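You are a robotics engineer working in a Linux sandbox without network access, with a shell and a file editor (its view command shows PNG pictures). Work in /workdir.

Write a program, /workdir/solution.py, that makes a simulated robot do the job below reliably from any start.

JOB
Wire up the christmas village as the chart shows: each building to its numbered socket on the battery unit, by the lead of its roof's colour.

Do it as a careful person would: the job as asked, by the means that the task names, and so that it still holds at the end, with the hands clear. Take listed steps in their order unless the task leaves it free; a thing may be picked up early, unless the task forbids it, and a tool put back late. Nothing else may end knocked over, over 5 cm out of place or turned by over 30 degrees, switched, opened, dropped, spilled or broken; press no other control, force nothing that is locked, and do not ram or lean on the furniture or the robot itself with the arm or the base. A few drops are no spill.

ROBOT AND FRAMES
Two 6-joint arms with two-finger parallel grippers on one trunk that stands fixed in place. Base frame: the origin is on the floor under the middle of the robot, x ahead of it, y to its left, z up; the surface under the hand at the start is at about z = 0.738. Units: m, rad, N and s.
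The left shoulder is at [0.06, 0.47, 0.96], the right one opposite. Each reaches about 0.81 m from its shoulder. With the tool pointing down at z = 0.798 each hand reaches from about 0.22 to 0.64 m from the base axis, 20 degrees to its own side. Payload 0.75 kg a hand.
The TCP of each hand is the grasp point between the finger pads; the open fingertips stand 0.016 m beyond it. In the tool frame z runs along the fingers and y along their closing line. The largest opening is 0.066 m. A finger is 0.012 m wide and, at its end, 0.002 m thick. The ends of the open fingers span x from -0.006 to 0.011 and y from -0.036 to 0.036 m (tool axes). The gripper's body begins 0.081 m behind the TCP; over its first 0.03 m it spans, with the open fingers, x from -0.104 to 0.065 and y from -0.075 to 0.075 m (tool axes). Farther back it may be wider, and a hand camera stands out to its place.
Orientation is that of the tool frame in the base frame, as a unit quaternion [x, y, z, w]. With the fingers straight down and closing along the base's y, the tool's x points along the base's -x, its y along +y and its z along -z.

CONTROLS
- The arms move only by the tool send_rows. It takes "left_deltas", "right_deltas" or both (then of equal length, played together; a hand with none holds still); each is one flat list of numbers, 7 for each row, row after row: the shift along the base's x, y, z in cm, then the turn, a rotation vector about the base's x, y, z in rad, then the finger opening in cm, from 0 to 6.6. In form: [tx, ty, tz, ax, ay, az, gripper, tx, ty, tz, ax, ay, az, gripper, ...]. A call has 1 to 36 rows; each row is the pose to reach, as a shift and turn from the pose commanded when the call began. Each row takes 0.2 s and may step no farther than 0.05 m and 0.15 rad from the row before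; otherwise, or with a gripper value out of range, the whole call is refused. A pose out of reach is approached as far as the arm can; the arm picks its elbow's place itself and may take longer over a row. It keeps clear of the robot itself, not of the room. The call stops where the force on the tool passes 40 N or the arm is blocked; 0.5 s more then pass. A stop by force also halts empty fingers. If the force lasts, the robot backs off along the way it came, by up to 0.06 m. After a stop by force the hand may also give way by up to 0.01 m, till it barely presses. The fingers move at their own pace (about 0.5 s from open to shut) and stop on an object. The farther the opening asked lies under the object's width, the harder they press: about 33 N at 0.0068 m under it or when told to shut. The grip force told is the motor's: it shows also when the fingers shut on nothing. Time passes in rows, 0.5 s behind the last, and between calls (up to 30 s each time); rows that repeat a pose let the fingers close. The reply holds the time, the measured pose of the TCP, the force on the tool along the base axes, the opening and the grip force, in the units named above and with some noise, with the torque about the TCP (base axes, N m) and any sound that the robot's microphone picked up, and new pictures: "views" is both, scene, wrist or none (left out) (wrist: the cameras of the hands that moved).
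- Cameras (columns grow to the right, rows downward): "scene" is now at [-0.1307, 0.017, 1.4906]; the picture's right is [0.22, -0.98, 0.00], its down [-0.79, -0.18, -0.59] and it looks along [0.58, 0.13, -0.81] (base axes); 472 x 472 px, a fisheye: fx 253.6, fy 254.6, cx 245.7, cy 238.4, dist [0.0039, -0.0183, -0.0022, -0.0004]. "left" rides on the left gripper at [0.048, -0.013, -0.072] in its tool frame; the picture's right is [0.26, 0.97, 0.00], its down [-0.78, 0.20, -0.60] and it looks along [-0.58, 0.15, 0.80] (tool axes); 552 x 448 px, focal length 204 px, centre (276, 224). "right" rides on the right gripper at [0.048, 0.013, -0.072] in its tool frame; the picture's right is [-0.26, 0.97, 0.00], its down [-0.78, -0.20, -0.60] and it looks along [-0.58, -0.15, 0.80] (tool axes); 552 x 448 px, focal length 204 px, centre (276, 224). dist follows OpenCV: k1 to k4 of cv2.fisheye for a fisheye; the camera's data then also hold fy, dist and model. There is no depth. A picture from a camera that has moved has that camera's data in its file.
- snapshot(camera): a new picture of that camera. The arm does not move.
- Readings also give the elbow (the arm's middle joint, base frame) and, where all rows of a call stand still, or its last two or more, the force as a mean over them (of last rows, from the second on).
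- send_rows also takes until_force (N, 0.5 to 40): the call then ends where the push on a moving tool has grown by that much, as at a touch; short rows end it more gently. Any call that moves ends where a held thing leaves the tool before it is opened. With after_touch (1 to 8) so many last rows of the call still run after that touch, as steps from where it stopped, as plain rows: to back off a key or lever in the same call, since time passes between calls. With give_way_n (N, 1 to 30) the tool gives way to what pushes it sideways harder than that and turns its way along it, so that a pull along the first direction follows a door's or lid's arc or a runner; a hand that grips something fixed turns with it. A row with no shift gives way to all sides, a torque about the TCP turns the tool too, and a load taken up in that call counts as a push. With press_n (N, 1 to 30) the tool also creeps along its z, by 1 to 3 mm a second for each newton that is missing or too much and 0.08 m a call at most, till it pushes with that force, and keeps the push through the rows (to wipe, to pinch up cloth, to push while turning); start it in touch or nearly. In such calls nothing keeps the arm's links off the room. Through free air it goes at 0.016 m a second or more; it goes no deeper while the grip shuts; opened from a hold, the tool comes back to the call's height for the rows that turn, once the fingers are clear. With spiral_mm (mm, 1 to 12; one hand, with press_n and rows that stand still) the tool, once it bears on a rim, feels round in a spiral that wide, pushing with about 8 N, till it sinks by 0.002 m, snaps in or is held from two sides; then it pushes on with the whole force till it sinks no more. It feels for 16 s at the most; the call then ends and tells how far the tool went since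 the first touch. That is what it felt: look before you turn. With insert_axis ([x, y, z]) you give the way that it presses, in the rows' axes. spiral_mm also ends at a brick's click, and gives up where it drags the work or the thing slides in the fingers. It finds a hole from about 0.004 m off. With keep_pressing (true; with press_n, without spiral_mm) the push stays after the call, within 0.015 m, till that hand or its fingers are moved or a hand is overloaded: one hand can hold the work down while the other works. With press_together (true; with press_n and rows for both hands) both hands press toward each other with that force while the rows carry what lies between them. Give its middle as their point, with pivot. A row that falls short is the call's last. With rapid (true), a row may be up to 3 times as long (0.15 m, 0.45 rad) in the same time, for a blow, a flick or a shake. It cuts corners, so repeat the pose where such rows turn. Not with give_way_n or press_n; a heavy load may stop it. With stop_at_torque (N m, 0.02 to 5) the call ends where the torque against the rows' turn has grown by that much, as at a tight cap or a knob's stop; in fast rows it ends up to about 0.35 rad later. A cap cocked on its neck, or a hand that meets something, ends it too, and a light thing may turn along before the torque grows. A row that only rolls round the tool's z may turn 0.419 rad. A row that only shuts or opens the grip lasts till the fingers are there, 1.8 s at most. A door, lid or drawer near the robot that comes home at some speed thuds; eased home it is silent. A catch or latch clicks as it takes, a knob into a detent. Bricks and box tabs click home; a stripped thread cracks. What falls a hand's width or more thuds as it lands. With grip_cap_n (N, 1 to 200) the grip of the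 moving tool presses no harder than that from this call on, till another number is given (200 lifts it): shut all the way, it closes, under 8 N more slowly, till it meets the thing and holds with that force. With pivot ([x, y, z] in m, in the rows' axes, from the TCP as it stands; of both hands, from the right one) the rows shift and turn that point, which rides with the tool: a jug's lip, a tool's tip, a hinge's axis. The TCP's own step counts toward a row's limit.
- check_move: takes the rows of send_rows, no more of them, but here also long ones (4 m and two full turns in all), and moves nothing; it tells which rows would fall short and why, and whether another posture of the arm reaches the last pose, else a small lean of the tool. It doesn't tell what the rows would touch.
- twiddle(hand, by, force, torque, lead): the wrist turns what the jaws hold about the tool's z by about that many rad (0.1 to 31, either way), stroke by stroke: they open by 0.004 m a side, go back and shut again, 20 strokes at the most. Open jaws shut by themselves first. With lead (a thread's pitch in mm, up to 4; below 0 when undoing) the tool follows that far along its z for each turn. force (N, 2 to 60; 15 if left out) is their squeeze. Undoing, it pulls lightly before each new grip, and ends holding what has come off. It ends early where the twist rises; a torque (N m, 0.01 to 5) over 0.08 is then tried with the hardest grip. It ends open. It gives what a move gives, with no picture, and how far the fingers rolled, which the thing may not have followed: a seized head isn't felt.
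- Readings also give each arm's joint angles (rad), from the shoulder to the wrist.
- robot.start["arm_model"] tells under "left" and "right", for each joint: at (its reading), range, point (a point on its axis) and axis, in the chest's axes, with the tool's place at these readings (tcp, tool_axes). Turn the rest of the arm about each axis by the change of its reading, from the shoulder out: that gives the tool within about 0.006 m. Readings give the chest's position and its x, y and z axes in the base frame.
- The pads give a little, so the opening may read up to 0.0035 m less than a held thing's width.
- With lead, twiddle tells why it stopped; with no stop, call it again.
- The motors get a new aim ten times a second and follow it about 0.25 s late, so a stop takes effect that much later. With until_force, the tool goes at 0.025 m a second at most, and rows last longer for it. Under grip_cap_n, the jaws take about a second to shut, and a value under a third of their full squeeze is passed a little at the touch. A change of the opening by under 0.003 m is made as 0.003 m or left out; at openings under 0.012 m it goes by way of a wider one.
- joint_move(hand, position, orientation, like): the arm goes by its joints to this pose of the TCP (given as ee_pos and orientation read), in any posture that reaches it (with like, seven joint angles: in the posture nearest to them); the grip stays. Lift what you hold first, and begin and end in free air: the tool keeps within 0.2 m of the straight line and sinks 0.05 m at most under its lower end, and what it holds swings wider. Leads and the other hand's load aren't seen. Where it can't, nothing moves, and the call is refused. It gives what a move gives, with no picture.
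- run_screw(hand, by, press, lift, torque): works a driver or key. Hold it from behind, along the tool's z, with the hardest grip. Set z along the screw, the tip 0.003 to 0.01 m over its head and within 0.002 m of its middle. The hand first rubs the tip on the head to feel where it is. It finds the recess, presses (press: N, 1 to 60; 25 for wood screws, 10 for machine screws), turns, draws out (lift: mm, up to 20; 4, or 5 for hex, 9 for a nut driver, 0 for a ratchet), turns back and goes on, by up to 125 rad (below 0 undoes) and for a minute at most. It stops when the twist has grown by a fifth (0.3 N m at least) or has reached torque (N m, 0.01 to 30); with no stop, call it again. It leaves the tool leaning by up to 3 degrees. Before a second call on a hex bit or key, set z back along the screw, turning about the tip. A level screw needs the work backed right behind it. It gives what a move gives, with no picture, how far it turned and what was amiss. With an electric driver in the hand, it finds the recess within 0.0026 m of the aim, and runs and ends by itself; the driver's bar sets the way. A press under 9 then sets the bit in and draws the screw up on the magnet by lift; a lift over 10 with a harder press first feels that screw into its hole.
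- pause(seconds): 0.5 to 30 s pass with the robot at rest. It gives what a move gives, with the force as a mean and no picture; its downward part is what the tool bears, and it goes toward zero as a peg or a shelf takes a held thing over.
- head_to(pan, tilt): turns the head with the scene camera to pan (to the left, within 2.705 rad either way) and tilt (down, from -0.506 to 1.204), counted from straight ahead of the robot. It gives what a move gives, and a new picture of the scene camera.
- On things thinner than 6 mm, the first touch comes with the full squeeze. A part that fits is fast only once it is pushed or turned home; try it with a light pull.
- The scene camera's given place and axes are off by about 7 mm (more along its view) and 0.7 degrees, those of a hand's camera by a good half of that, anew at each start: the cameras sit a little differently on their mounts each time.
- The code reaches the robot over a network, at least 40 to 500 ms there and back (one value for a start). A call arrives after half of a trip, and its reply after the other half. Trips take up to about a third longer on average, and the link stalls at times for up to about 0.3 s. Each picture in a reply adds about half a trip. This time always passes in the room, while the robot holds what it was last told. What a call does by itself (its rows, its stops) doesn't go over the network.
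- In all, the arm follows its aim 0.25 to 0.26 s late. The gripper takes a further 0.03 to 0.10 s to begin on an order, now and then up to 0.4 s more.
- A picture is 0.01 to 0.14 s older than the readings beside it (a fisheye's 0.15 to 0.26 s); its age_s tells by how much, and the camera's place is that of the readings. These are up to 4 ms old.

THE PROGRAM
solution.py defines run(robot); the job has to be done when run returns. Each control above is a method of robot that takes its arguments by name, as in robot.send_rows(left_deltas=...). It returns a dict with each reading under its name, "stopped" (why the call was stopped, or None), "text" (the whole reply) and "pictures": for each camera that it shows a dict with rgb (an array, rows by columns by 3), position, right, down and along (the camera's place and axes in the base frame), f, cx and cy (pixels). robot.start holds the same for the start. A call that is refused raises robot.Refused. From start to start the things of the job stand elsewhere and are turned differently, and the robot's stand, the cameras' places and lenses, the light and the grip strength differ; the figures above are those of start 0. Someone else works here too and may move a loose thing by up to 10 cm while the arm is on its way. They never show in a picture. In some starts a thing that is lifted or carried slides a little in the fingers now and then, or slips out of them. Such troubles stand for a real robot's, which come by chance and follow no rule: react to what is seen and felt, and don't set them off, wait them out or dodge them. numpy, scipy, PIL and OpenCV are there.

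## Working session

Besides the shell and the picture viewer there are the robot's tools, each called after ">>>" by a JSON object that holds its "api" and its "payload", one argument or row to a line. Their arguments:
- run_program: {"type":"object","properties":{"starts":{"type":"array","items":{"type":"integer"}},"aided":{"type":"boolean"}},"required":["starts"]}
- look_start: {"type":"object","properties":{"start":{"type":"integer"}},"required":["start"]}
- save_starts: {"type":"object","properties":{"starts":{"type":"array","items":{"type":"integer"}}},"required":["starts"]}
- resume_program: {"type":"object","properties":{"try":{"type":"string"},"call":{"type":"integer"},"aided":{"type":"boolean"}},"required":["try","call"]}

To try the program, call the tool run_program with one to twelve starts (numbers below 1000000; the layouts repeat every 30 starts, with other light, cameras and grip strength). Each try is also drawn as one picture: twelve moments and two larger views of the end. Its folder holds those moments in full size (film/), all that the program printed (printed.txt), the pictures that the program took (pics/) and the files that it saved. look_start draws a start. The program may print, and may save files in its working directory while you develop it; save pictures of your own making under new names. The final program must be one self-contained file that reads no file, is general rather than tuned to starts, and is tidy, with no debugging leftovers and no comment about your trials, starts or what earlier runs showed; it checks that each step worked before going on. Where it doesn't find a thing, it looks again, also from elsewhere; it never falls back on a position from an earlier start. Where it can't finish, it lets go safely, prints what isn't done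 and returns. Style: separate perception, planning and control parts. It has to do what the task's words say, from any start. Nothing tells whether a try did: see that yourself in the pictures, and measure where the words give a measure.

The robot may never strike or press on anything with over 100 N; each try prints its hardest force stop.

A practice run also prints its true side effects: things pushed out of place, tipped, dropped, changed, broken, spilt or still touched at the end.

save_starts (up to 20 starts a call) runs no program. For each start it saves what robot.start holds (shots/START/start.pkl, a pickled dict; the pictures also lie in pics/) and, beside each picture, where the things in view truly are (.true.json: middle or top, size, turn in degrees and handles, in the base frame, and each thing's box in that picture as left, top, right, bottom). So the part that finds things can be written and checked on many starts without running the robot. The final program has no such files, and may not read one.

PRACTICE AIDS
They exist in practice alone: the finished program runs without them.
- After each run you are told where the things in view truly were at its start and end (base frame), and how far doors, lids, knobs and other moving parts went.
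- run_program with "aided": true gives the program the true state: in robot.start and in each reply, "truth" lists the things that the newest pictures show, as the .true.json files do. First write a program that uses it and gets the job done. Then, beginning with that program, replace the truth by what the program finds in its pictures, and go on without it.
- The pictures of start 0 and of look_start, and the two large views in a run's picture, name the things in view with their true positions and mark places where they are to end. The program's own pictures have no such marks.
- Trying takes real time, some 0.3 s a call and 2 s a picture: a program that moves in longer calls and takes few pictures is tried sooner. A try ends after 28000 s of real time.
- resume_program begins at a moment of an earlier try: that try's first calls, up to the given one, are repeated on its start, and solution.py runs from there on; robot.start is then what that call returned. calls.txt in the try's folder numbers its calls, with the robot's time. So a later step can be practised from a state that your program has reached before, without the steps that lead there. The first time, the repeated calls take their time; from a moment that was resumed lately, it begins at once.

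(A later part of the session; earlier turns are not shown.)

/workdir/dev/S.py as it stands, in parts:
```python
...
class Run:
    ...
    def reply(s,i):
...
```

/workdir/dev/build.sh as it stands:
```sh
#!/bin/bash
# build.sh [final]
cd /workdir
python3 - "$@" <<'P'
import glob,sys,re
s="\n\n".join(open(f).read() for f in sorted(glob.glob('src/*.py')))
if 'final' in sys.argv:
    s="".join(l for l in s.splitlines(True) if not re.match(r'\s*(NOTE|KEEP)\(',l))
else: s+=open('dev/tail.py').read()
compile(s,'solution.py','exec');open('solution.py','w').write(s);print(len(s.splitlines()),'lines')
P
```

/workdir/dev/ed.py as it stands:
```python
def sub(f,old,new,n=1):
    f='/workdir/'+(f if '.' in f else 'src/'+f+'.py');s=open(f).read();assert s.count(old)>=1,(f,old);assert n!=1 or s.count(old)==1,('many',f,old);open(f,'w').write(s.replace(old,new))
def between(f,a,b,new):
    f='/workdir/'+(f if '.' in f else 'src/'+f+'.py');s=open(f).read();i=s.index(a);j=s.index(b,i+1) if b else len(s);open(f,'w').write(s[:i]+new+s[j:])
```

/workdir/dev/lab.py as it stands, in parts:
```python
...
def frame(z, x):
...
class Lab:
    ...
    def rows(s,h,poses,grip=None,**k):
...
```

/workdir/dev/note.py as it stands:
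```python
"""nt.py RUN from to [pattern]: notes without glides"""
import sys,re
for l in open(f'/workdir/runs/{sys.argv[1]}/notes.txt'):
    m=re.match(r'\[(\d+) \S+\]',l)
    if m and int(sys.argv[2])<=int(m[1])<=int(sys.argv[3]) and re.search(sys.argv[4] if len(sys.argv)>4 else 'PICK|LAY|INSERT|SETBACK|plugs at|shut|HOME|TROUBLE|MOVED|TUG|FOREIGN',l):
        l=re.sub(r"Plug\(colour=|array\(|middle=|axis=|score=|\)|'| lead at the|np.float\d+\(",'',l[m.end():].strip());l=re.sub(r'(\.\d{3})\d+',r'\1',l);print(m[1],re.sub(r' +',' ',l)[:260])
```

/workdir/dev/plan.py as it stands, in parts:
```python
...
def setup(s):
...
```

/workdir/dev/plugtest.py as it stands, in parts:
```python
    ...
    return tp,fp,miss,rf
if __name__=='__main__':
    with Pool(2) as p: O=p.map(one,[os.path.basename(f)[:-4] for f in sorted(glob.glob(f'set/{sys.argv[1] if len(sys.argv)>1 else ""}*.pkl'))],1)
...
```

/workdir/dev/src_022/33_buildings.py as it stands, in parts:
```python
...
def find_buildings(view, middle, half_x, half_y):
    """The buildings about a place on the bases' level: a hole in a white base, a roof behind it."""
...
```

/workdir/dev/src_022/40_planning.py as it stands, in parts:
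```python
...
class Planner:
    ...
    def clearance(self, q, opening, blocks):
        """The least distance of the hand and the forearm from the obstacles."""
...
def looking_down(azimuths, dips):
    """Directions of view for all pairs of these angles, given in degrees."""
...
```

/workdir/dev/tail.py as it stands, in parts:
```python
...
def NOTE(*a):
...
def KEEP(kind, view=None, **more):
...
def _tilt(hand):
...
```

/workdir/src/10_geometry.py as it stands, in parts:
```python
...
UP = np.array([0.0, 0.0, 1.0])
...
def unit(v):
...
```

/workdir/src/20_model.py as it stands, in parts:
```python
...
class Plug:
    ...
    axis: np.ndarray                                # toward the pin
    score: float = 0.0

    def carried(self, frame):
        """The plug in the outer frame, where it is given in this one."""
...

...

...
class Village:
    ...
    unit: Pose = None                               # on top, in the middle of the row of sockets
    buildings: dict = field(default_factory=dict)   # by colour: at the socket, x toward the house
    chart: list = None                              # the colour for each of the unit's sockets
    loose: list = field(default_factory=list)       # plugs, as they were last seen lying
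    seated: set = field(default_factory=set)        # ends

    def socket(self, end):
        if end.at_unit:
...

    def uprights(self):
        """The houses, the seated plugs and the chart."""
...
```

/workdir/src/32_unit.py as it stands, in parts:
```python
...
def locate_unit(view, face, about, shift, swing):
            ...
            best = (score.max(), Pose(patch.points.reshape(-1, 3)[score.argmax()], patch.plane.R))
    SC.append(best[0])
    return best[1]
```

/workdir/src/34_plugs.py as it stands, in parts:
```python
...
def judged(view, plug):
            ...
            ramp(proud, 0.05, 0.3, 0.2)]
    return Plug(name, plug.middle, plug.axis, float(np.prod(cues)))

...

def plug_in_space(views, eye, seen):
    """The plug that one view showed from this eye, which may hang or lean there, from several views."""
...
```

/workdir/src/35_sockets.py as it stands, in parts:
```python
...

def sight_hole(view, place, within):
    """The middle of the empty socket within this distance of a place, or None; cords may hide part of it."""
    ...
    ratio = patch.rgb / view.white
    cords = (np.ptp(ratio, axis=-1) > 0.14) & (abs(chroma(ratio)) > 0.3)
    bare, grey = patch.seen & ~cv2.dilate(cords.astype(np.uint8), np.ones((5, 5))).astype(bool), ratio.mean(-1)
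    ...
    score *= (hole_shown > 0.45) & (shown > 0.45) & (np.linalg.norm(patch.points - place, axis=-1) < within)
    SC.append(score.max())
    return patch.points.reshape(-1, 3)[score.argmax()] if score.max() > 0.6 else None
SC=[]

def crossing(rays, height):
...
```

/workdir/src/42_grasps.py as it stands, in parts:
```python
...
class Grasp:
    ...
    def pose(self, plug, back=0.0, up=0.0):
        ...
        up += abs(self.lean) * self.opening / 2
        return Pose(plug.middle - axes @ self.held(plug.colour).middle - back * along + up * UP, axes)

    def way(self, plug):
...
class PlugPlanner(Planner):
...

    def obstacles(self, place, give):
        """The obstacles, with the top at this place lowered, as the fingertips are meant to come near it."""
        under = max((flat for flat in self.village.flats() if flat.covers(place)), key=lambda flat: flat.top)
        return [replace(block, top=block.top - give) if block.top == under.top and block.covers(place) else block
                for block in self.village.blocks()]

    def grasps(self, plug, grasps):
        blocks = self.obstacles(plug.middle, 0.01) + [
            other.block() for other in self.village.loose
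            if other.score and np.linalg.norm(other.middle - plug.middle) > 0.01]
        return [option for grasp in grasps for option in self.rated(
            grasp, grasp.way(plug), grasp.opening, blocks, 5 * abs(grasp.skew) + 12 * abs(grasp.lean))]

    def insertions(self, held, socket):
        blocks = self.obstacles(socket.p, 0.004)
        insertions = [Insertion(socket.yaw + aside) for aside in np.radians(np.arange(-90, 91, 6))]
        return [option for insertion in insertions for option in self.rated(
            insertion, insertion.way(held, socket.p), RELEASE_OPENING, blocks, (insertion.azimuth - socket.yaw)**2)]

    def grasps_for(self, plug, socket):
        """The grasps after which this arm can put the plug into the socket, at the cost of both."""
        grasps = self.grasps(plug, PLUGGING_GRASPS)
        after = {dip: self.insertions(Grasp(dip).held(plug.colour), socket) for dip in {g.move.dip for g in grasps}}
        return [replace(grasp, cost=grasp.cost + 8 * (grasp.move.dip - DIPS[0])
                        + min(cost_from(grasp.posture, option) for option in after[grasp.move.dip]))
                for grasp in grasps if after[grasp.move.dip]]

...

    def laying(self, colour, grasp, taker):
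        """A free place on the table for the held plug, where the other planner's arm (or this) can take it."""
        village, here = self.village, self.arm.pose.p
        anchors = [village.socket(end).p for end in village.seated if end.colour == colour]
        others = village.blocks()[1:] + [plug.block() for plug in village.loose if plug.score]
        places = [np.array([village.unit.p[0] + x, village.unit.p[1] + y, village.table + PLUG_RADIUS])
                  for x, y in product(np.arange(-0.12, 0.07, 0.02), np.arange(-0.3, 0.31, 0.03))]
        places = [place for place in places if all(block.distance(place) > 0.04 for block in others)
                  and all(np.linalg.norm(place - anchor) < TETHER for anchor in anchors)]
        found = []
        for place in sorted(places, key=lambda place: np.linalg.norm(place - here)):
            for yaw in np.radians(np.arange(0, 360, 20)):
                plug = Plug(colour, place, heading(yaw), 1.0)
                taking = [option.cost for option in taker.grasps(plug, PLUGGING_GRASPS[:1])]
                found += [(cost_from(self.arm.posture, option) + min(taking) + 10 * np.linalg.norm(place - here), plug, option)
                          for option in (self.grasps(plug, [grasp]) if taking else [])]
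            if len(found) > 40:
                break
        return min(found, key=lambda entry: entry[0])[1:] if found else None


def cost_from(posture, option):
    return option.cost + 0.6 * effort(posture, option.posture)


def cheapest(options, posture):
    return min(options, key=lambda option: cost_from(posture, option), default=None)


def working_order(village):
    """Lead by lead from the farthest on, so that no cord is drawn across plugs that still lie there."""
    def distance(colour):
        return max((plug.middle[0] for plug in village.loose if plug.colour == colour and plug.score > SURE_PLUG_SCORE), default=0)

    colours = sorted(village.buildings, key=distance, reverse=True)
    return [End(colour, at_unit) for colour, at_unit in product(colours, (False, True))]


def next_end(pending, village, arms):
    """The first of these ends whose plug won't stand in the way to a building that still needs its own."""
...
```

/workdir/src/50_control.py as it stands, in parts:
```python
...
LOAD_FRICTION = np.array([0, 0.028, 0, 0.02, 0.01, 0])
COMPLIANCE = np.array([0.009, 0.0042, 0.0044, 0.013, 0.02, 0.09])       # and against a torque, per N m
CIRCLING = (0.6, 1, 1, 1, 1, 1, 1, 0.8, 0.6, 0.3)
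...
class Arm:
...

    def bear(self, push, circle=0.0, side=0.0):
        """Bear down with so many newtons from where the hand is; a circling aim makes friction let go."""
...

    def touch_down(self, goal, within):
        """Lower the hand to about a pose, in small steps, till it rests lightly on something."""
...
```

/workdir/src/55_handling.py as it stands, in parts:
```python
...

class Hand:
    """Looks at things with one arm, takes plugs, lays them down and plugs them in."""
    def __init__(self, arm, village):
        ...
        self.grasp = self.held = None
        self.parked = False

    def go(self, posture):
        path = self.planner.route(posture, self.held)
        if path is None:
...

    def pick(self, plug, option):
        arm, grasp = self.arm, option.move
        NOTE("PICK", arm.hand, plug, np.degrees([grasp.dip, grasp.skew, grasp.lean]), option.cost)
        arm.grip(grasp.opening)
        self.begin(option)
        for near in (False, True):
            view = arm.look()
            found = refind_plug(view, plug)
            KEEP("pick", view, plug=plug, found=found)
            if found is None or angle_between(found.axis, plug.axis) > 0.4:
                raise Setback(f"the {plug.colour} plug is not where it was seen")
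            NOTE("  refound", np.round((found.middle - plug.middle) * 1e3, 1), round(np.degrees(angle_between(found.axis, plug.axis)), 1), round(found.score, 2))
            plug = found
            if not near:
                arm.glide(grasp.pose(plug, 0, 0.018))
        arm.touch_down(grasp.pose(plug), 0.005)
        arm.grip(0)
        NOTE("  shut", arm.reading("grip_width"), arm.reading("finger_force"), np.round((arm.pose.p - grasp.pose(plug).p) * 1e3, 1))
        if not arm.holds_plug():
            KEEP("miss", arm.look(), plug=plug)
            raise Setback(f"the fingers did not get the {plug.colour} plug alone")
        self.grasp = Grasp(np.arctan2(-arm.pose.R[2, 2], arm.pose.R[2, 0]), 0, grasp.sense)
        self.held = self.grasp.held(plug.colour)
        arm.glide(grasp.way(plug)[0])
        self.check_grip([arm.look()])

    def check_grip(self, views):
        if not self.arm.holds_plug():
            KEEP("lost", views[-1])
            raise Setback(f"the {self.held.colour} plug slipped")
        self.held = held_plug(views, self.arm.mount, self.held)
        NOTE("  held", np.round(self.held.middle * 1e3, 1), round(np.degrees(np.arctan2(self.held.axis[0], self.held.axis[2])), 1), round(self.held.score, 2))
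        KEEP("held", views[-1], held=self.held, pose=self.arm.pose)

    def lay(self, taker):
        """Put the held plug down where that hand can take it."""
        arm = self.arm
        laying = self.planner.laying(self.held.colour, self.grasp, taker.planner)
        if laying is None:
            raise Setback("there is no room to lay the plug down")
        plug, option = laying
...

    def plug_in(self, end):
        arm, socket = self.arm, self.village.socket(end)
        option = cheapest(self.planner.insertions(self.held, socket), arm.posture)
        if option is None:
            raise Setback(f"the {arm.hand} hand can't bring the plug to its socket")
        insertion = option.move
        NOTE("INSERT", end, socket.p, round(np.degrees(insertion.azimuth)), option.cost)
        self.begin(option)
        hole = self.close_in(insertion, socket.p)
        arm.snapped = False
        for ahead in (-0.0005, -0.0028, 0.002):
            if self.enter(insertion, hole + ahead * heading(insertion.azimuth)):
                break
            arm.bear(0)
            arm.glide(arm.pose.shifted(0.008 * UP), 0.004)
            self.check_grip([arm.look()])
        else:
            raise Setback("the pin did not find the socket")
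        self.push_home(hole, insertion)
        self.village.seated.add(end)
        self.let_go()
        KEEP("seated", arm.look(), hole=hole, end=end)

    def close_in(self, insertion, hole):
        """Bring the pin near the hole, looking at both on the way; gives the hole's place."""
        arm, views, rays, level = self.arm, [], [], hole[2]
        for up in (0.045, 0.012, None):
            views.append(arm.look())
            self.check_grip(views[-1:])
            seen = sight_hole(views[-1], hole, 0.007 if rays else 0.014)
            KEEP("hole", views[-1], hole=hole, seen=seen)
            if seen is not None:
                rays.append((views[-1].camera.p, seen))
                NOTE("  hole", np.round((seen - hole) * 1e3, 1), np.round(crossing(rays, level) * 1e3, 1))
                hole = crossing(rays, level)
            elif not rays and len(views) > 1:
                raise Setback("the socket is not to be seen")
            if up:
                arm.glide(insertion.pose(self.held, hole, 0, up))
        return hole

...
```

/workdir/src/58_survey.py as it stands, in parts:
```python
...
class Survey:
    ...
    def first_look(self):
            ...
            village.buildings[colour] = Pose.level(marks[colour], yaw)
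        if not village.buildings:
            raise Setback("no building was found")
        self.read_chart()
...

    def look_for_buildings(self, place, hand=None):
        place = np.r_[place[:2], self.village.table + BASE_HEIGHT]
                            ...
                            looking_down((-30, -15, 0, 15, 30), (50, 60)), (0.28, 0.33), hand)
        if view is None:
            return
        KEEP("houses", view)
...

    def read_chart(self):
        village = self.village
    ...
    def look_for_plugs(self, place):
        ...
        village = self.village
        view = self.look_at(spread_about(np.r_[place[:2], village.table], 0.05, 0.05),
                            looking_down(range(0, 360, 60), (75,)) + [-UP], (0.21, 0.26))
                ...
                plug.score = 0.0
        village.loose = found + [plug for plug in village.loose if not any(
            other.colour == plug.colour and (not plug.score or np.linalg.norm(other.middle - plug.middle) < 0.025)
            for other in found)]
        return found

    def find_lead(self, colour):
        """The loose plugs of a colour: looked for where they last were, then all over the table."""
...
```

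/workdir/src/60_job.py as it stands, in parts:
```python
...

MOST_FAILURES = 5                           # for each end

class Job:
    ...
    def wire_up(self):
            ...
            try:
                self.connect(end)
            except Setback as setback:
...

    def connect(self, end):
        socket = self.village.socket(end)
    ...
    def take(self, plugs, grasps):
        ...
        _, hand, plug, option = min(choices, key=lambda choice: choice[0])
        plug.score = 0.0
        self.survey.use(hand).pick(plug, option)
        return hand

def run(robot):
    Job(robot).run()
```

View /workdir/dev/v/a.png

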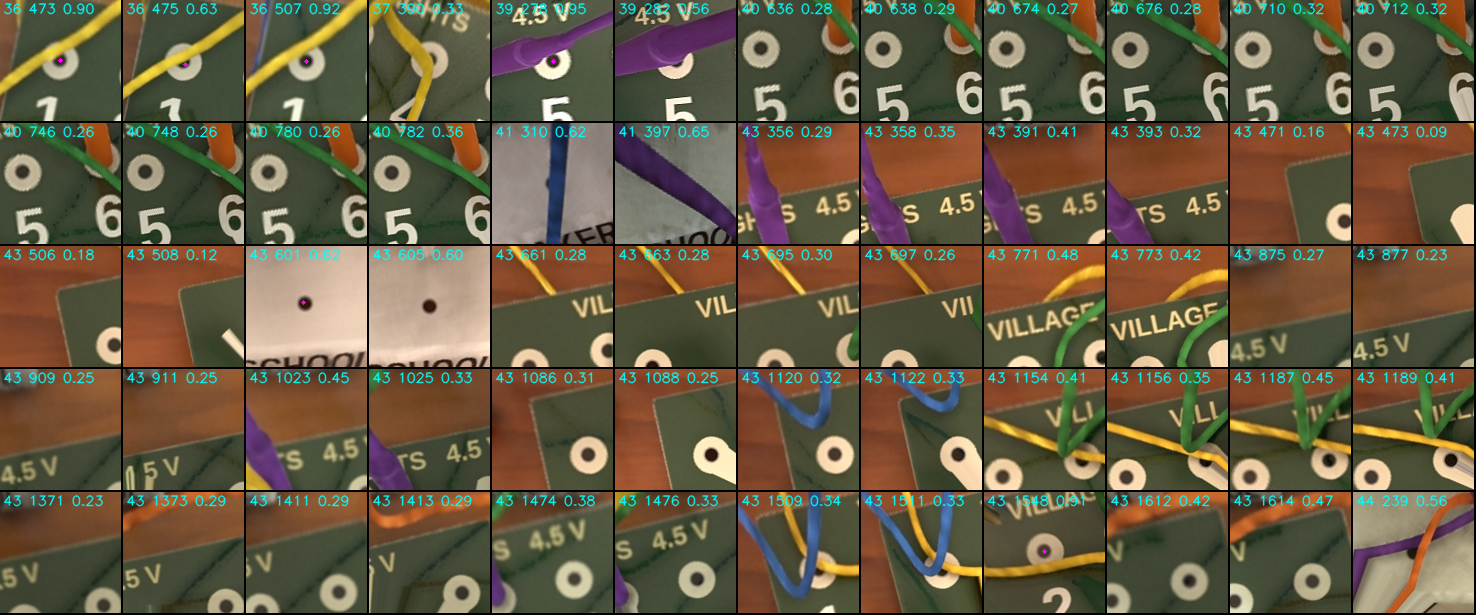

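```bash
cd /workdir/dev && cat > e.py <<'E'
from ed import *
sub('35_sockets','def sight_hole(view, place, within):','def sight_hole(view, place, within, least=0.7):')
sub('35_sockets','> 0.14) & (abs(chroma(ratio)) > 0.3)','> 0.17) & (abs(chroma(ratio)) > 0.38)')
sub('35_sockets','    SC.append(score.max())\n','')
sub('35_sockets','> 0.6 else None\nSC=[]\n','''> least else None


def follow_socket(view, village, end):
    """Update the village if the view shows that a socket has been moved; tells how far it has."""
    was = village.socket(end)
    if end.at_unit:
        found = locate_unit(view, village.face, village.unit, 0.06, 0.3)
        if found and np.linalg.norm((found * village.unit.inverse() * was).p - was.p) > NOTABLE_SHIFT:
            village.unit = found
    else:
        found = sight_hole(view, was.p, 0.045, 0.85)
        if found is not None and np.linalg.norm(found - was.p) > NOTABLE_SHIFT:
            village.buildings[end.colour] = Pose(found, was.R)
    return np.linalg.norm(village.socket(end).p - was.p)

''')
sub('35_sockets','def sight_hole','NOTABLE_SHIFT = 0.008\n\n\ndef sight_hole')
sub('32_unit','    SC.append(best[0])\n','')
sub('20_model','''    buildings: dict =''','''    face: np.ndarray = None                         # the markings on the unit's top
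    buildings: dict =''')
sub('20_model','''    def uprights(self):''','''    def flat_under(self, place):
        return max((flat for flat in self.flats() if flat.covers(place)), key=lambda flat: flat.top)

    def lying(self, plug):
        """The plug set level on what is under it, or None if it hangs or leans."""
        height = self.flat_under(plug.middle).top + PLUG_RADIUS
        if plug.middle[2] > height + 0.007 or abs(plug.axis[2]) > 0.3:
            return None
        return Plug(plug.colour, np.r_[plug.middle[:2], height], heading(yaw_of(plug.axis)), plug.score)

    def uprights(self):''')

# planning
sub('42_grasps','''        return Pose(plug.middle - axes @ self.held(plug.colour).middle - back * along + up * UP, axes)
''','''        back *= self.sense * heading(yaw_of(plug.axis))
        return Pose(plug.middle - axes @ self.held(plug.colour).middle - back + up * UP, axes)
''')
between('42_grasps','    def obstacles','    def insertions','''    def obstacles(self, place, give):
        """The obstacles, with the top at this place lowered, as the fingertips are meant to come near it."""
        top = self.village.flat_under(place).top
        return [replace(block, top=top - give) if block.top == top and block.covers(place) else block
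                for block in self.village.blocks()]

    def round_plug(self, plug):
        return self.obstacles(plug.middle, 0.01) + [other.block() for other in self.village.loose if other.score > SURE
                                                    and np.linalg.norm(other.middle - plug.middle) > 0.01]

    def grasps(self, plug, grasps):
        blocks = self.round_plug(plug)
        return [option for grasp in grasps for option in self.rated(
            grasp, grasp.way(plug), grasp.opening, blocks, 5 * abs(grasp.skew) + 12 * abs(grasp.lean))]

    def can_slide(self, plug, grasp, back):
        """Whether the fingers can go along the table between a plug and so far behind it."""
        way = [grasp.pose(plug, share * back, 0.003) for share in (1, 0.5)]
        return bool(self.rated(grasp, way, grasp.opening, self.round_plug(plug), 0))

    def run_up(self, plug, grasp, cords):
        """How far behind a plug the fingers should land, to slide under the cords that cross it."""
        return next((back for back in np.arange(0, 0.05, 0.004) if not np.any(abs(cords + back + 0.003) < 0.011)
                     and self.can_slide(plug, grasp, back)), 0.0)

''')
between('42_grasps','    def laying','def cost_from','''    def laying(self, colour, grasp, taker):
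        """A free place on the table for the held plug, best one where the other planner's arm (or this) can take it."""
        village, here = self.village, self.arm.pose.p
        anchors = [village.socket(end).p for end in village.seated if end.colour == colour]
        others = village.blocks()[1:] + [plug.block() for plug in village.loose if plug.score > SURE]
        places = [np.array([village.unit.p[0] + x, village.unit.p[1] + y, village.table + PLUG_RADIUS])
                  for x, y in product(np.arange(-0.12, 0.07, 0.02), np.arange(-0.3, 0.31, 0.03))]
        places = [place for place in places if all(block.distance(place) > 0.04 for block in others)
                  and all(np.linalg.norm(place - anchor) < TETHER for anchor in anchors)]

        def toil(place):
            """Near places are better, and those in front, away from the cords between unit and buildings."""
            return 10 * np.linalg.norm(place - here) + 20 * max(0, place[0] - village.unit.p[0] + 0.06)

        found = []
        for place in sorted(places, key=toil):
            for yaw in np.radians(np.arange(0, 360, 20)):
                plug = Plug(colour, place, heading(yaw), 1.0)
                bend = sum(angle_between(plug.axis, place - anchor)**2 for anchor in anchors)
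                for option in self.grasps(plug, [grasp]):
                    taking = min((other.cost for other in taker.grasps(plug, PLUGGING_GRASPS[:1])), default=30)
                    found.append((cost_from(self.arm.posture, option) + taking + toil(place) + bend, plug, option))
            if sum(cost < 30 for cost, _, _ in found) > 40:
                break
        return min(found, key=lambda entry: entry[0])[1:] if found else None


''')
between('42_grasps','def working_order','def next_end','''def working_order(village):
    """One side of the table after the other, each from its farthest lead on, so that few cords fall on loose plugs."""
    def turn_of(colour):
        reach = max((plug.middle[0] for plug in village.loose if plug.colour == colour and plug.score > SURE), default=0)
        return village.unit.to_local(village.buildings[colour].p)[1] > 0, -reach

    return [End(colour, at_unit) for colour, at_unit in product(sorted(village.buildings, key=turn_of), (False, True))]


''')

# control
sub('50_control','0.0044, 0.013, 0.02, 0.09])       #','0.0044, 0.014, 0.0125, 0.09])     #')
between('50_control','    def bear','    def touch_down','''    def bear(self, push, circle=0.0, aside=0.0):
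        """Bear down with so many newtons, and with a force aside; a circling aim makes friction let go."""
        (sag, friction), strain = self.lag(self.angles), self.strain(aside - push * UP)
        aim = self.kinematics.forward(self.angles + sag + strain + friction * np.sign(np.round(strain / 0.004)))
        self.send([aim.shifted(circle * share * heading(step * np.pi / 3))
                   for step, share in enumerate(CIRCLING) if circle] + [aim] * 3)

''')
sub('55_handling','''        self.parked = False

    def go''','''        self.parked = False
        self.middles_seen = [0.0]           # where, between the fingers, the camera has shown held plugs

    def go''')
between('55_handling','    def pick','    def lay','''    def pick(self, plug, option):
        arm, grasp, crossed = self.arm, option.move, False
        NOTE("PICK", arm.hand, plug, np.degrees([grasp.dip, grasp.skew, grasp.lean]), option.cost)
        arm.grip(grasp.opening)
        self.begin(option)
        if self.village.lying(plug):
            plug, crossed = self.come_down_on(plug, grasp)
        else:
            for up in (0.018, 0.004, 0):
                arm.glide(grasp.pose(plug, 0, up), 0.006)
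        arm.grip(0)
        NOTE("  shut", arm.reading("grip_width"), arm.reading("finger_force"), np.round((arm.pose.p - grasp.pose(plug).p) * 1e3, 1))
        if not arm.holds_plug():
            KEEP("miss", arm.look(), plug=plug)
            raise Setback(f"the fingers did not get the {plug.colour} plug alone")
        self.grasp = Grasp(np.arctan2(-arm.pose.R[2, 2], arm.pose.R[2, 0]), 0, grasp.sense)
        self.held = self.grasp.held(plug.colour)
        if crossed and self.planner.can_slide(plug, grasp, 0.035):
            arm.glide(grasp.pose(plug, 0.035, 0.008), 0.006)
        arm.glide(grasp.way(plug)[0])
        self.check_grip(arm.look())

    def come_down_on(self, plug, grasp):
        """Set the open fingers down round a lying plug; gives that as last seen, and whether cords cross it."""
        arm = self.arm
        view = arm.look()
        found = refind_plug(view, plug)
        KEEP("pick", view, plug=plug, found=found)
        if found is None:
            raise Setback(f"the {plug.colour} plug is not where it was seen")
        cords = cords_beside(view, Pose.level(found.middle + 0.004 * UP, yaw_of(grasp.sense * found.axis)))
        back = self.planner.run_up(found, grasp, cords)
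        NOTE("  SHOVEL" if back else "  refound", back, np.round((found.middle - plug.middle) * 1e3, 1), round(found.score, 2), np.round(cords[::3] * 1e3))
        arm.glide(grasp.pose(found, back, 0.018))
        plug = refind_plug(arm.look(), found) or found
        if back:
            arm.touch_down(grasp.pose(plug, back), 0.005)
            rest = arm.pose.p[2] - grasp.pose(plug).p[2]
            arm.glide(grasp.pose(plug, 0, rest + 0.003), 0.004)
            arm.touch_down(grasp.pose(plug, 0, rest), 0.003)
        else:
            arm.touch_down(grasp.pose(plug), 0.005)
        return plug, np.any(abs(cords) < PLUG_HALF)

    def check_grip(self, view):
        if not self.arm.holds_plug():
            KEEP("lost", view)
            raise Setback(f"the {self.held.colour} plug slipped")
        self.held = held_plug(view, self.arm.mount, self.held)
        self.middles_seen.append(self.held.middle[1])
        self.held.middle[1] = np.median(self.middles_seen)
        NOTE("  held", np.round(self.held.middle * 1e3, 1), round(np.degrees(np.arctan2(self.held.axis[0], self.held.axis[2])), 1), round(self.held.score, 2))
        KEEP("held", view, held=self.held, pose=self.arm.pose)

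''')
between('55_handling','    def plug_in',None,'''    def plug_in(self, end):
        arm = self.arm
        insertion, view = self.approach(end)
        hole = self.close_in(insertion, self.village.socket(end).p, view)
        arm.snapped = False
        for ahead in (-0.0005, -0.0028, 0.002):
            if self.enter(insertion, hole + ahead * heading(insertion.azimuth)):
                break
            arm.bear(0)
            arm.glide(arm.pose.shifted(0.008 * UP), 0.004)
            self.check_grip(arm.look())
        else:
            raise Setback("the pin did not find the socket")
        self.seat(insertion, hole)
        self.let_go()
        view = arm.look()
        KEEP("seated", view, hole=hole, end=end)
        if not (arm.snapped or plug_stands_in(view, hole, end.colour)) or sight_hole(view, hole, 0.004, 0.85) is not None:
            raise Setback("the plug did not stay in its socket")
        self.village.seated.add(end)
        if not arm.snapped:
            self.village.unsnapped.add(end)

    def approach(self, end):
        """Bring the plug before its socket, also if that has been moved; gives the insertion and a view."""
        for _ in range(3):
            option = cheapest(self.planner.insertions(self.held, self.village.socket(end)), self.arm.posture)
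            if option is None:
                break
            NOTE("INSERT", end, self.village.socket(end).p, round(np.degrees(option.move.azimuth)), option.cost)
            self.begin(option)
            view = self.arm.look()
            if follow_socket(view, self.village, end) < 2 * NOTABLE_SHIFT:
                return option.move, view
            NOTE("MOVED", end)
        raise Setback(f"the {self.arm.hand} hand can't bring the plug to its socket")

    def close_in(self, insertion, hole, view):
        """Bring the pin near the hole, looking at both on the way, and from aside if need be; gives the hole's place."""
        arm, rays, level = self.arm, [], hole[2]
        across = heading(insertion.azimuth + np.pi / 2)
        for count, (back, up, aside) in enumerate(SIGHTING_STATIONS):
            if count:
                arm.glide(insertion.pose(self.held, hole + aside * across, back, up))
                view = arm.look()
            self.check_grip(view)
            seen = sight_hole(view, hole, 0.007 if rays else 0.014)
            KEEP("hole", view, hole=hole, seen=seen)
            if seen is not None:
                rays.append((view.camera.p, seen))
                NOTE("  hole", np.round((seen - hole) * 1e3, 1), np.round(crossing(rays, level) * 1e3, 1))
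                hole = crossing(rays, level)
            if count >= 2 and len(rays) >= 2:
                break
        if not rays:
            raise Setback("the socket is not to be seen")
        if count > 2:
            arm.glide(insertion.pose(self.held, hole, 0, 0.03))
            arm.glide(insertion.pose(self.held, hole, 0, 0.012))
        return hole

    def tip_from(self, hole):
        return self.arm.pose.to_world(self.held.tip) - hole

    def enter(self, insertion, hole):
        """Set the pin on the hole and work it in; tells whether it has gone in."""
        arm = self.arm
        for up in (0.007, 0.0045, 0.003, 0.003, 0.003):
            arm.glide(insertion.pose(self.held, hole, 0, up), 0.002)
            if up <= 0.003 and np.hypot(*self.tip_from(hole)[:2]) < 0.0007:
                break
        for up in (0, -0.002, -0.004):
            arm.glide(insertion.pose(self.held, hole, 0, up), 0.0015)
            if self.tip_from(hole)[2] - up > 0.0012:
                break
        touched = self.tip_from(hole)[2]
        for push in (4, 6.5, 9, 9):
            arm.bear(push, 0.002)
            if self.tip_from(hole)[2] < max(-0.0032, touched - 0.003):
                break
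        entered = self.tip_from(hole)[2] < max(-0.0022, touched - 0.002)
        NOTE("  ENTER", entered, push, round(touched * 1e3, 1), np.round(self.tip_from(hole) @ turn(UP * insertion.azimuth) * 1e3, 1), _tilt(self))
        KEEP("entered", None, hole=hole, held=self.held, pose=arm.pose, arm=arm.hand, azimuth=insertion.azimuth)
        return entered

    def seat(self, insertion, hole):
        """Push the plug home; if it slides in the fingers instead, they press on its shoulder."""
        arm = self.arm
        self.push(0.008)
        for _ in range(2):
            if arm.snapped:
                return
            arm.grip(RELEASE_OPENING)
            for pace in (0.006, 0.002):
                arm.glide(insertion.pose(self.grasp.held(self.held.colour), hole, 0, OVER_SHOULDER), pace)
            arm.grip(0)
            NOTE("  SHOULDER", arm.reading("grip_width"))
            KEEP("shoulder", arm.look())
            if arm.reading("grip_width") > 0.001:
                self.push(0.016)

    def push(self, depth):
        """Push down ever harder, without drifting aside, till the plug snaps in or the hand has sunk so far."""
        arm, start = self.arm, self.arm.pose.p
        for push in range(5, 36, 3):
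            drift = arm.pose.p - start
            if arm.snapped or drift[2] < -depth:
                break
            arm.bear(push, aside=np.clip(-RIGHTING * drift * [1, 1, 0], -5, 5))
            NOTE("  press", push, np.round((arm.pose.p - start) * 1e3, 1), arm.reading("mean force"), _tilt(self), arm.reading("grip_width"))
        arm.bear(0)
        NOTE("  HOME", arm.snapped, push - 3, np.round((arm.pose.p - start) * 1e3, 1), _tilt(self))
''')
sub('55_handling','class Hand:','''# Where the pin is while the hole is looked at: before, over and beside it. The last three are for when cords hide it.
SIGHTING_STATIONS = [(0.04, 0.06, 0), (0, 0.045, 0), (0, 0.012, 0), (0.015, 0.03, 0), (0, 0.06, 0.02), (0, 0.06, -0.02)]
OVER_SHOULDER = 0.019                       # the held pin's height at which the fingertips are over a half seated plug's body
RIGHTING = 2000                             # N for each metre that the pushing hand has drifted


class Hand:''')
sub('20_model','''    seated: set = field(default_factory=set)        # ends
''','''    seated: set = field(default_factory=set)        # ends
    unsnapped: set = field(default_factory=set)     # those of them that were not heard to go home
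''')
sub('35_sockets','def follow_socket','''def plug_stands_in(view, hole, colour):
    spine = hole + np.outer(np.linspace(0.008, 0.028, 11), UP)
    return coloured(sample(view.rgb, view.pixels(spine[None])) / view.white, colour).mean() > 0.6


def follow_socket''')

# survey
sub('58_survey','''        if not village.buildings:
''','''        village.face = np.median([unit_face(sighting.view, village.unit) for sighting in self.sightings
                                  if sighting.height == UNIT_HEIGHT], 0)
        if not village.buildings:
''')
between('58_survey','    def look_for_buildings','    def read_chart','''    def buildings_about(self, place, hand=None):
        place = np.r_[place[:2], self.village.table + BASE_HEIGHT]
        view = self.look_at(spread_about(place + [0.01, 0, 0.03], 0.07, 0.15, 0.03),
                            looking_down((-30, -15, 0, 15, 30), (50, 60)), (0.28, 0.33), hand)
        KEEP("houses", view)
        return [seen for seen in (find_buildings(view, place, 0.15, 0.3) if view else [])
                if np.linalg.norm(seen.frame.p - view.camera.p) < 0.45]

    def look_for_buildings(self, place, hand=None):
        found = self.buildings_about(place, hand)
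        if found:
            view = found[0].view
            self.buildings_seen += found
            self.sightings.append(Sighting(view, [seen.colour for seen in found], BASE_HEIGHT,
                                           np.array([seen.frame.p for seen in found])))
            view.calibration.white = np.median([seen.white for seen in self.buildings_seen
                                                if seen.view.calibration is view.calibration], 0)

    def look_down_on(self, place, half=0.05, distances=(0.21, 0.26)):
        return self.look_at(spread_about(np.r_[place[:2], self.village.table], half, half),
                            looking_down(range(0, 360, 60), (75,)) + [-UP], distances)

    def look_again(self, end):
        """Make sure of the places of the battery unit and of an end's building, which may have been moved."""
        village = self.village
        view = self.look_down_on(village.unit.p, 0.1, (0.28, 0.33))
        found = view and locate_unit(view, village.face, village.unit, 0.12, 0.6)
        if found and np.abs(found.to_world(socket_places()) - village.unit.to_world(socket_places())).max() > NOTABLE_SHIFT:
            NOTE("MOVED unit", found.p - village.unit.p)
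            village.unit = found
        for seen in [] if end.at_unit else self.buildings_about(village.socket(end).p):
            if seen.colour == end.colour and np.linalg.norm(seen.frame.p - village.socket(end).p) > NOTABLE_SHIFT:
                NOTE("MOVED", end, seen.frame.p - village.socket(end).p)
                village.buildings[end.colour] = seen.frame

''')
between('58_survey','''        view = self.look_at(spread_about(np.r_[place[:2], village.table], 0.05, 0.05),''','        if view is None:\n            return []','        view = self.look_down_on(place)\n')
between('58_survey','    def find_lead',None,'''    def inspect(self, plug):
        """Look from three sides at what seems to be a plug; gives it as it lies or hangs, or None."""
        place, views = plug.middle + 0.02 * unit(plug.seen_from - plug.middle), []
        for azimuth in (0, 120, 240):
            directions = looking_down((azimuth - 25, azimuth, azimuth + 25), (64, 72))
            views += filter(None, [self.look_at(spread_about(place, 0.035, 0.035, 0.03), directions, (0.18, 0.22, 0.26))])
            KEEP("inspect", views[-1] if views else None, plug=plug)
        plug.score = 0.0
        found = plug_in_space(views, plug.seen_from, plug.middle) if len(views) > 1 else None
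        NOTE("INSPECT", len(views), plug.middle, found)
        if found and found.colour == plug.colour and found.score > LIKELY and all(
                block.distance(found.middle) > 0.004 for block in self.village.uprights()):
            return self.village.lying(found) or found
        return None

    def find_lead(self, colour, warily):
        """The loose plugs of a colour: looked for where they last were, then all over the table."""
        village, refuted = self.village, []
        known = sorted((plug for plug in village.loose if plug.colour == colour), key=lambda plug: -plug.score)
        side = np.sign(village.buildings[colour].p[1] - village.unit.p[1])
        likely = known[0].middle if known else village.unit.p + [-0.06, 0.18 * side, 0]
        grid = [village.unit.p + [x, y, 0] for x, y in product((-0.13, 0.03, 0.13), np.arange(-0.45, 0.46, 0.15))]
        places, doubtful = [likely] + sorted(grid, key=lambda place: np.linalg.norm(place - likely)), []
        for count, place in enumerate(places, 1):
            plugs = [plug for plug in self.look_for_plugs(place) if plug.colour == colour]
            if not warily and any(plug.score > SURE for plug in plugs):
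                return [plug for plug in plugs if plug.score > SURE]
            doubtful = sorted(doubtful + [replace(plug) for plug in plugs], key=lambda plug: plug.score)
            while doubtful and doubtful[-1].score > (FAINT if count % 7 == 1 < count else 2 * LIKELY) and len(refuted) < count:
                plug = doubtful.pop()
                if all(np.linalg.norm(plug.middle - other) > 0.015 for other in refuted):
                    if found := self.inspect(plug):
                        return [found]
                    refuted.append(plug.middle)
        raise Setback(f"no loose {colour} plug was found")
''')
sub('58_survey','        plug.score = 0.0\n        found = plug_in_space','        found = plug_in_space')
sub('58_survey','''        village.loose = found + [plug for plug in village.loose if not any(
            other.colour == plug.colour and (not plug.score or np.linalg.norm(other.middle - plug.middle) < 0.025)
            for other in found)]
''','''        fair = [plug for plug in found if plug.score > 2 * LIKELY]
        village.loose = fair + [plug for plug in village.loose if not any(
            other.colour == plug.colour and (not plug.score or np.linalg.norm(other.middle - plug.middle) < 0.025)
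            for other in fair)]
''')
sub('20_model','''    score: float = 0.0
''','''    score: float = 0.0
    seen_from: np.ndarray = field(default=None, repr=False)
''')
sub('34_plugs','float(np.prod(cues)))','float(np.prod(cues)), view.camera.p)')
between('60_job','    def connect','def run(robot)','''    def connect(self, end, warily):
        if warily:
            self.survey.look_again(end)
        socket = self.village.socket(end)
        for _ in range(3):
            plugs = self.survey.find_lead(end.colour, warily)
            hand = self.take(list(filter(self.village.lying, plugs)), lambda planner, plug: planner.grasps_for(plug, socket))
            if hand:
                return hand.plug_in(end)
            takers = [hand for hand in self.hands.values() if hand.planner.difficulty(end) < np.inf]
            hand = takers and self.take(plugs, lambda planner, plug: planner.grasps(plug, MOVING_GRASPS))
            if not hand:
                break
            hand.lay(hand if hand in takers else takers[0])
        raise Setback("the plug or its socket is out of reach")

    def take(self, plugs, grasps):
        """Pick up the handiest of these plugs; gives the hand that has it, or None if none can.

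        The farthest is preferred, as its cord won't be drawn across the other.
        """
        farthest = max(plugs, key=lambda plug: plug.middle[0], default=None)
        choices = [(option.cost - 3 * plug.score - 3 * (plug is farthest), hand, plug, option)
                   for hand in self.hands.values() for plug in plugs for option in grasps(hand.planner, plug)]
        if not choices:
            return None
        _, hand, plug, option = min(choices, key=lambda choice: choice[0])
        plug.score = 0.0
        self.survey.use(hand).pick(plug, option)
        return hand


''')
sub('60_job','self.connect(end)','self.connect(end, warily=failures[end] > 0)')
sub('60_job','MOST_FAILURES = 5','MOST_FAILURES = 6')
E
python3 e.py && ./build.sh && cat > t.py <<'E'
from S import *
class Rb: pass
def state(run,call):
    R=Run(run);k=[k for k in R.kept if k['call']<=call][-1];Rb.start=R.log[0][2];v=k['village'];v.seated={End(e.colour,e.at_unit) for e in v.seated};P={}
    for h in SIDE:
        a=Arm(Rb,h);a.note(R.reply(call));a.calibration.values=k['cal'][h];P[h]=PlugPlanner(a,v)
    return R,k,v,P
if __name__=='__main__':
  import subprocess
  print(subprocess.getoutput("python3 note.py 024_start42 520 1100 'green'|cut -c1-150|head -8; python3 note.py 024_start45 0 1100 'SETB|LAY|PICK.*yellow'|cut -c1-150; python3 note.py 024_start37 700 1100 'SETB|LAY'|cut -c1-150"))
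E
python3 t.py; cp t.py st.py
```

```text
2073 lines
528 plugs at [ 0.357 -0.137] [(purple, 0.66, (green, 1.0, (green, 1.0]
531 plugs at [ 0.517 -0.137] [(purple, 1.0, (green, 1.0, (green, 1.0]
541 plugs at [ 0.617 -0.137] [(purple, 1.0, (green, 0.77, (green, 0.97]
557 plugs at [ 0.357 -0.287] [(green, 1.0]
580 plugs at [ 0.383 -0.115] [(green, 1.0, (green, 1.0]
580 PICK right green, [ 0.382, -0.117, 0.738], [-0.626, 0.779, -0. ], 0.0 [48. 0. 0.] 2.443
593 SETBACK green building the right hand cant bring the plug to its socket
595 LAY right green, [ 0.427, -0.167, 0.738], [-0.5 , 0.866, 0. ], 1.0
203 PICK left yellow, [0.500, 0.123, 0.741], [-0.045, -0.998, 0. ], 0.0 [66. 0. 0.] 0.0
215 LAY left yellow, [0.354, 0.157, 0.741], [0.173, 0.984, 0. ], 1.0
229 PICK left yellow, [0.541 , 0.117, 0.741], [-0.349, -0.937, -0. ], 0.0 [48. 13. 0.] 1.134
243 LAY left yellow, [ 0.374, -0.142, 0.741], [ 0.173, -0.984, 0. ], 1.0
256 PICK left yellow, [0.343 , 0.152 , 0.741], [-0.814, 0.580, 0. ], 0.0 [84. 0. 0.] 0.0
269 LAY left yellow, [0.354, 0.157, 0.741], [0.173, 0.984, 0. ], 1.0
279 SETBACK yellow building the plug or its socket is out of reach
289 PICK right yellow, [ 0.382, -0.140, 0.741], [ 0.077, -0.997 , -0. ], 0.0 [48. 13. 0.] 4.198
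348 PICK right yellow, [0.352, 0.157 , 0.741], [0.187, 0.982, 0. ], 0.0 [48. 0. 0.] 2.069
472 SETBACK blue battery unit the socket is not to be seen
474 LAY left blue, [0.474, 0.067, 0.741], [-0.5 , -0.866, 0. ], 1.0
508 SETBACK blue battery unit the socket is not to be seen
510 LAY left blue, [0.454, 0.067, 0.741], [-0.5 , -0.866, 0. ], 1.0
797 LAY left blue, [0.414, 0.067, 0.741], [-0.766 , -0.642, 0. ], 1.0
752 SETBACK orange battery unit the orange plug is not where it was seen
771 SETBACK orange battery unit the orange plug is not where it was seen
782 SETBACK yellow battery unit the plug or its socket is out of reach
790 SETBACK yellow battery unit the plug or its socket is out of reach
813 SETBACK orange battery unit the orange plug is not where it was seen
890 SETBACK orange battery unit the plug or its socket is out of reach
899 SETBACK yellow battery unit the plug or its socket is out of reach
919 SETBACK orange battery unit the orange plug is not where it was seen
```

```bash
cd /workdir/dev && cat > t.py <<'E'
from st import *
import S
def why(P,held,socket):
    blocks=P.obstacles(socket.p,.004);rows=[]
    for aside in np.radians(np.arange(-90,91,6)):
        ins=Insertion(socket.yaw+aside);way=ins.way(held,socket.p);st=[P.kinematics.stretch(p) for p in way]
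        if max(st)>.6035: continue
        qs=[P.kinematics.postures(p)[0] for p in way]
        rows.append([np.degrees(ins.azimuth),max(st)*1e3,min(q[4] for q in qs),min(P.kinematics.margin(q-P.arm.calibration.offsets) for q in qs),*[P.clearance(q,RELEASE_OPENING,blocks)*1e3 for q in qs]])
    return np.array(rows)
R,k,v,P=state('024_start42',592);print(k['kind'],k.get('held'));e=End('green',False)
print(why(P['right'],k['held'],v.socket(e)));print(why(P['right'],Grasp(DIPS[0]).held('green'),v.socket(e)))
R,k,v,P=state('024_start45',203);e=End('yellow',False);print(v.socket(e).p,v.unit.p,v.seated)
for d in (48,57): print(why(P['left'],Grasp(np.radians(d)).held('green'),v.socket(e)))
from plan import *
for s in range(30):
    v,P=setup(s);out=[]
    for c,h in (('red','left'),('blue','left'),('yellow','left'),('green','right'),('orange','right'),('purple','right')):
        for u in (False,True):
            if c not in v.buildings: continue
            d=P[h].difficulty(End(c,u))
            if d>2: out.append(f"{c}{'U' if u else 'B'} {d:.1f}/{P['left' if h=='right' else 'right'].difficulty(End(c,u)):.1f}")
    if out: print(s,out)
E
python3 t.py
```

```text
pick NoneTraceback (most recent call last):
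  File "/workdir/dev/t.py", line 12, in <module>
    print(why(P['right'],k['held'],v.socket(e)));print(why(P['right'],Grasp(DIPS[0]).held('green'),v.socket(e)))
                         ~^^^^^^^^
KeyError: 'held'
```

```bash
cd /workdir/dev && sed -i "s/'024_start42',592/'024_start42',593/" t.py && python3 t.py; python3 note.py 024_start42 580 593 'PICK|held|refound'
```

```text
held Plug(colour='green', middle=array([ 0.  , -0.  ,  0.01]), axis=array([0.74, 0.  , 0.67]), score=0.3538424074649811)
[[-12.   597.12   1.04  -0.07  50.    19.73   2.09]
 [ -6.   583.34   0.89   0.03  50.    21.06   7.18]
 [  0.   570.65   0.75   0.1   50.    22.49   8.9 ]
 [  6.   559.27   0.63   0.15  48.72  24.    -2.44]
 [ 12.   549.4    0.52   0.19  47.48  22.65  -0.94]
 [ 18.   541.24   0.41   0.21  46.91  21.38  -0.07]
 [ 24.   534.96   0.3    0.24  46.76  20.2   -1.84]
 [ 30.   530.69   0.2    0.25  46.98  19.13  -2.97]
 [ 36.   528.53   0.14   0.26  47.64  18.18  -5.4 ]
 [ 42.   528.52   0.14   0.26  49.72  17.36   4.2 ]
 [ 48.   530.68   0.21   0.25  44.18  14.69   7.31]
 [ 54.   534.94   0.31   0.24  32.87   5.25  -1.32]
 [ 60.   541.22   0.41   0.21  21.78   1.12  -4.1 ]
 [ 66.   549.38   0.52   0.19   8.82  -8.48  -8.48]
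 [ 72.   559.24   0.64   0.15  -2.15 -14.51 -14.51]
 [ 78.   570.62   0.76   0.1  -13.9  -22.21 -22.21]
 [ 84.   583.31   0.89   0.03 -19.84 -23.37 -31.24]
 [ 90.   597.08   1.05  -0.07 -19.84 -23.37 -29.49]]
[[-12.   596.08   1.03  -0.06  50.    19.97   1.68]
 [ -6.   582.24   0.88   0.03  50.    21.22   6.85]
 [  0.   569.5    0.75   0.1   49.33  22.57   8.13]
 [  6.   558.09   0.63   0.15  47.55  24.    -3.21]
 [ 12.   548.21   0.51   0.19  46.39  22.57  -1.72]
 [ 18.   540.06   0.4    0.22  45.79  21.22   0.09]
 [ 24.   533.81   0.29   0.24  45.61  19.97  -1.08]
 [ 30.   529.6    0.19   0.25  45.82  18.82  -2.24]
 [ 36.   527.52   0.12   0.26  46.49  17.8   -5.01]
 [ 42.   527.62   0.13   0.26  49.28  16.92   4.77]
 [ 48.   529.9    0.2    0.25  43.55  14.21   7.21]
 [ 54.   534.3    0.3    0.24  32.18   4.87  -1.53]
 [ 60.   540.73   0.41   0.21  21.21   0.17  -4.46]
 [ 66.   549.04   0.52   0.18   7.93  -8.96  -8.96]
 [ 72.   559.07   0.64   0.15  -2.74 -15.1  -15.1 ]
 [ 78.   570.61   0.76   0.09 -14.57 -22.89 -22.89]
 [ 84.   583.45   0.89   0.03 -21.05 -24.68 -31.93]
 [ 90.   597.38   1.05  -0.07 -21.05 -24.37 -28.73]]
[ 0.6  -0.01  0.75] [ 0.47 -0.11  0.77] {End(colour='purple', at_unit=False), End(colour='purple', at_unit=True)}
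[[-74.   601.84   0.77  -0.13   8.28  -4.68  -4.68]
 [-68.   592.08   0.64  -0.03  21.31   0.43   0.4 ]
 [-62.   584.04   0.52   0.02  33.02   9.33   4.48]
 [-56.   577.88   0.41   0.06  44.81  16.92  10.07]
 [-50.   573.73   0.32   0.08  50.    17.8   10.07]
 [-44.   571.68   0.26   0.09  50.    18.82  10.07]
 [-38.   571.78   0.27   0.09  50.    19.97  10.07]
 [-32.   574.01   0.33   0.08  50.    21.22  10.07]
 [-26.   578.34   0.42   0.06  50.    22.57   9.98]
 [-20.   584.67   0.53   0.02  50.    24.     9.83]
 [-14.   592.87   0.65  -0.04  50.    22.57   9.83]
 [ -8.   602.77   0.78  -0.14  50.    21.22   9.83]]
[[-80.   602.55   0.84  -0.18  -3.5  -10.89 -10.89]
 [-74.   589.53   0.68  -0.06   8.78  -4.72  -4.72]
 [-68.   578.24   0.54   0.01  21.48   3.18   1.17]
 [-62.   568.91   0.41   0.06  34.96  10.69   9.11]
 [-56.   561.75   0.29   0.09  46.85  16.92   9.11]
 [-50.   556.92   0.17   0.11  50.    17.8    9.11]
 [-44.   554.53   0.06   0.12  50.    18.82   9.11]
 [-38.   554.64   0.07   0.11  50.    19.97   9.11]
 [-32.   557.24   0.18   0.1   50.    21.22   9.11]
 [-26.   562.28   0.3    0.08  50.    22.57  -0.91]
 [-20.   569.64   0.43   0.05  50.    24.    -7.16]
 [-14.   579.15   0.55   0.01  50.    22.57  -8.85]
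 [ -8.   590.6    0.7   -0.06  50.    21.22  -8.85]]
580 PICK right green, [ 0.382, -0.117, 0.738], [-0.626, 0.779, -0. ], 0.0 [48. 0. 0.] 2.443
584 refound [ 0.3 -0.7 0. ] 0.3 1.0
586 refound [ 0. -0.4 -0. ] 0.2 0.94
593 held [ 3.2 -0.8 11.7] 47.5 0.35Traceback (most recent call last):
  File "/workdir/dev/t.py", line 21, in <module>
    d=P[h].difficulty(End(c,u))
  File "/workdir/src/42_grasps.py", line 134, in difficulty
    return min((option.cost for dip in DIPS[::2]
                for option in self.insertions(Grasp(dip).held(end.colour), self.village.socket(end))), default=np.inf)
  File "/workdir/src/42_grasps.py", line 135, in <genexpr>
    for option in self.insertions(Grasp(dip).held(end.colour), self.village.socket(end))), default=np.inf)
                                                               ~~~~~~~~~~~~~~~~~~~^^^^^
  File "/workdir/src/20_model.py", line 128, in socket
    return self.buildings[end.colour]
           ~~~~~~~~~~~~~~^^^^^^^^^^^^
TypeError: list indices must be integers or slices, not str
```

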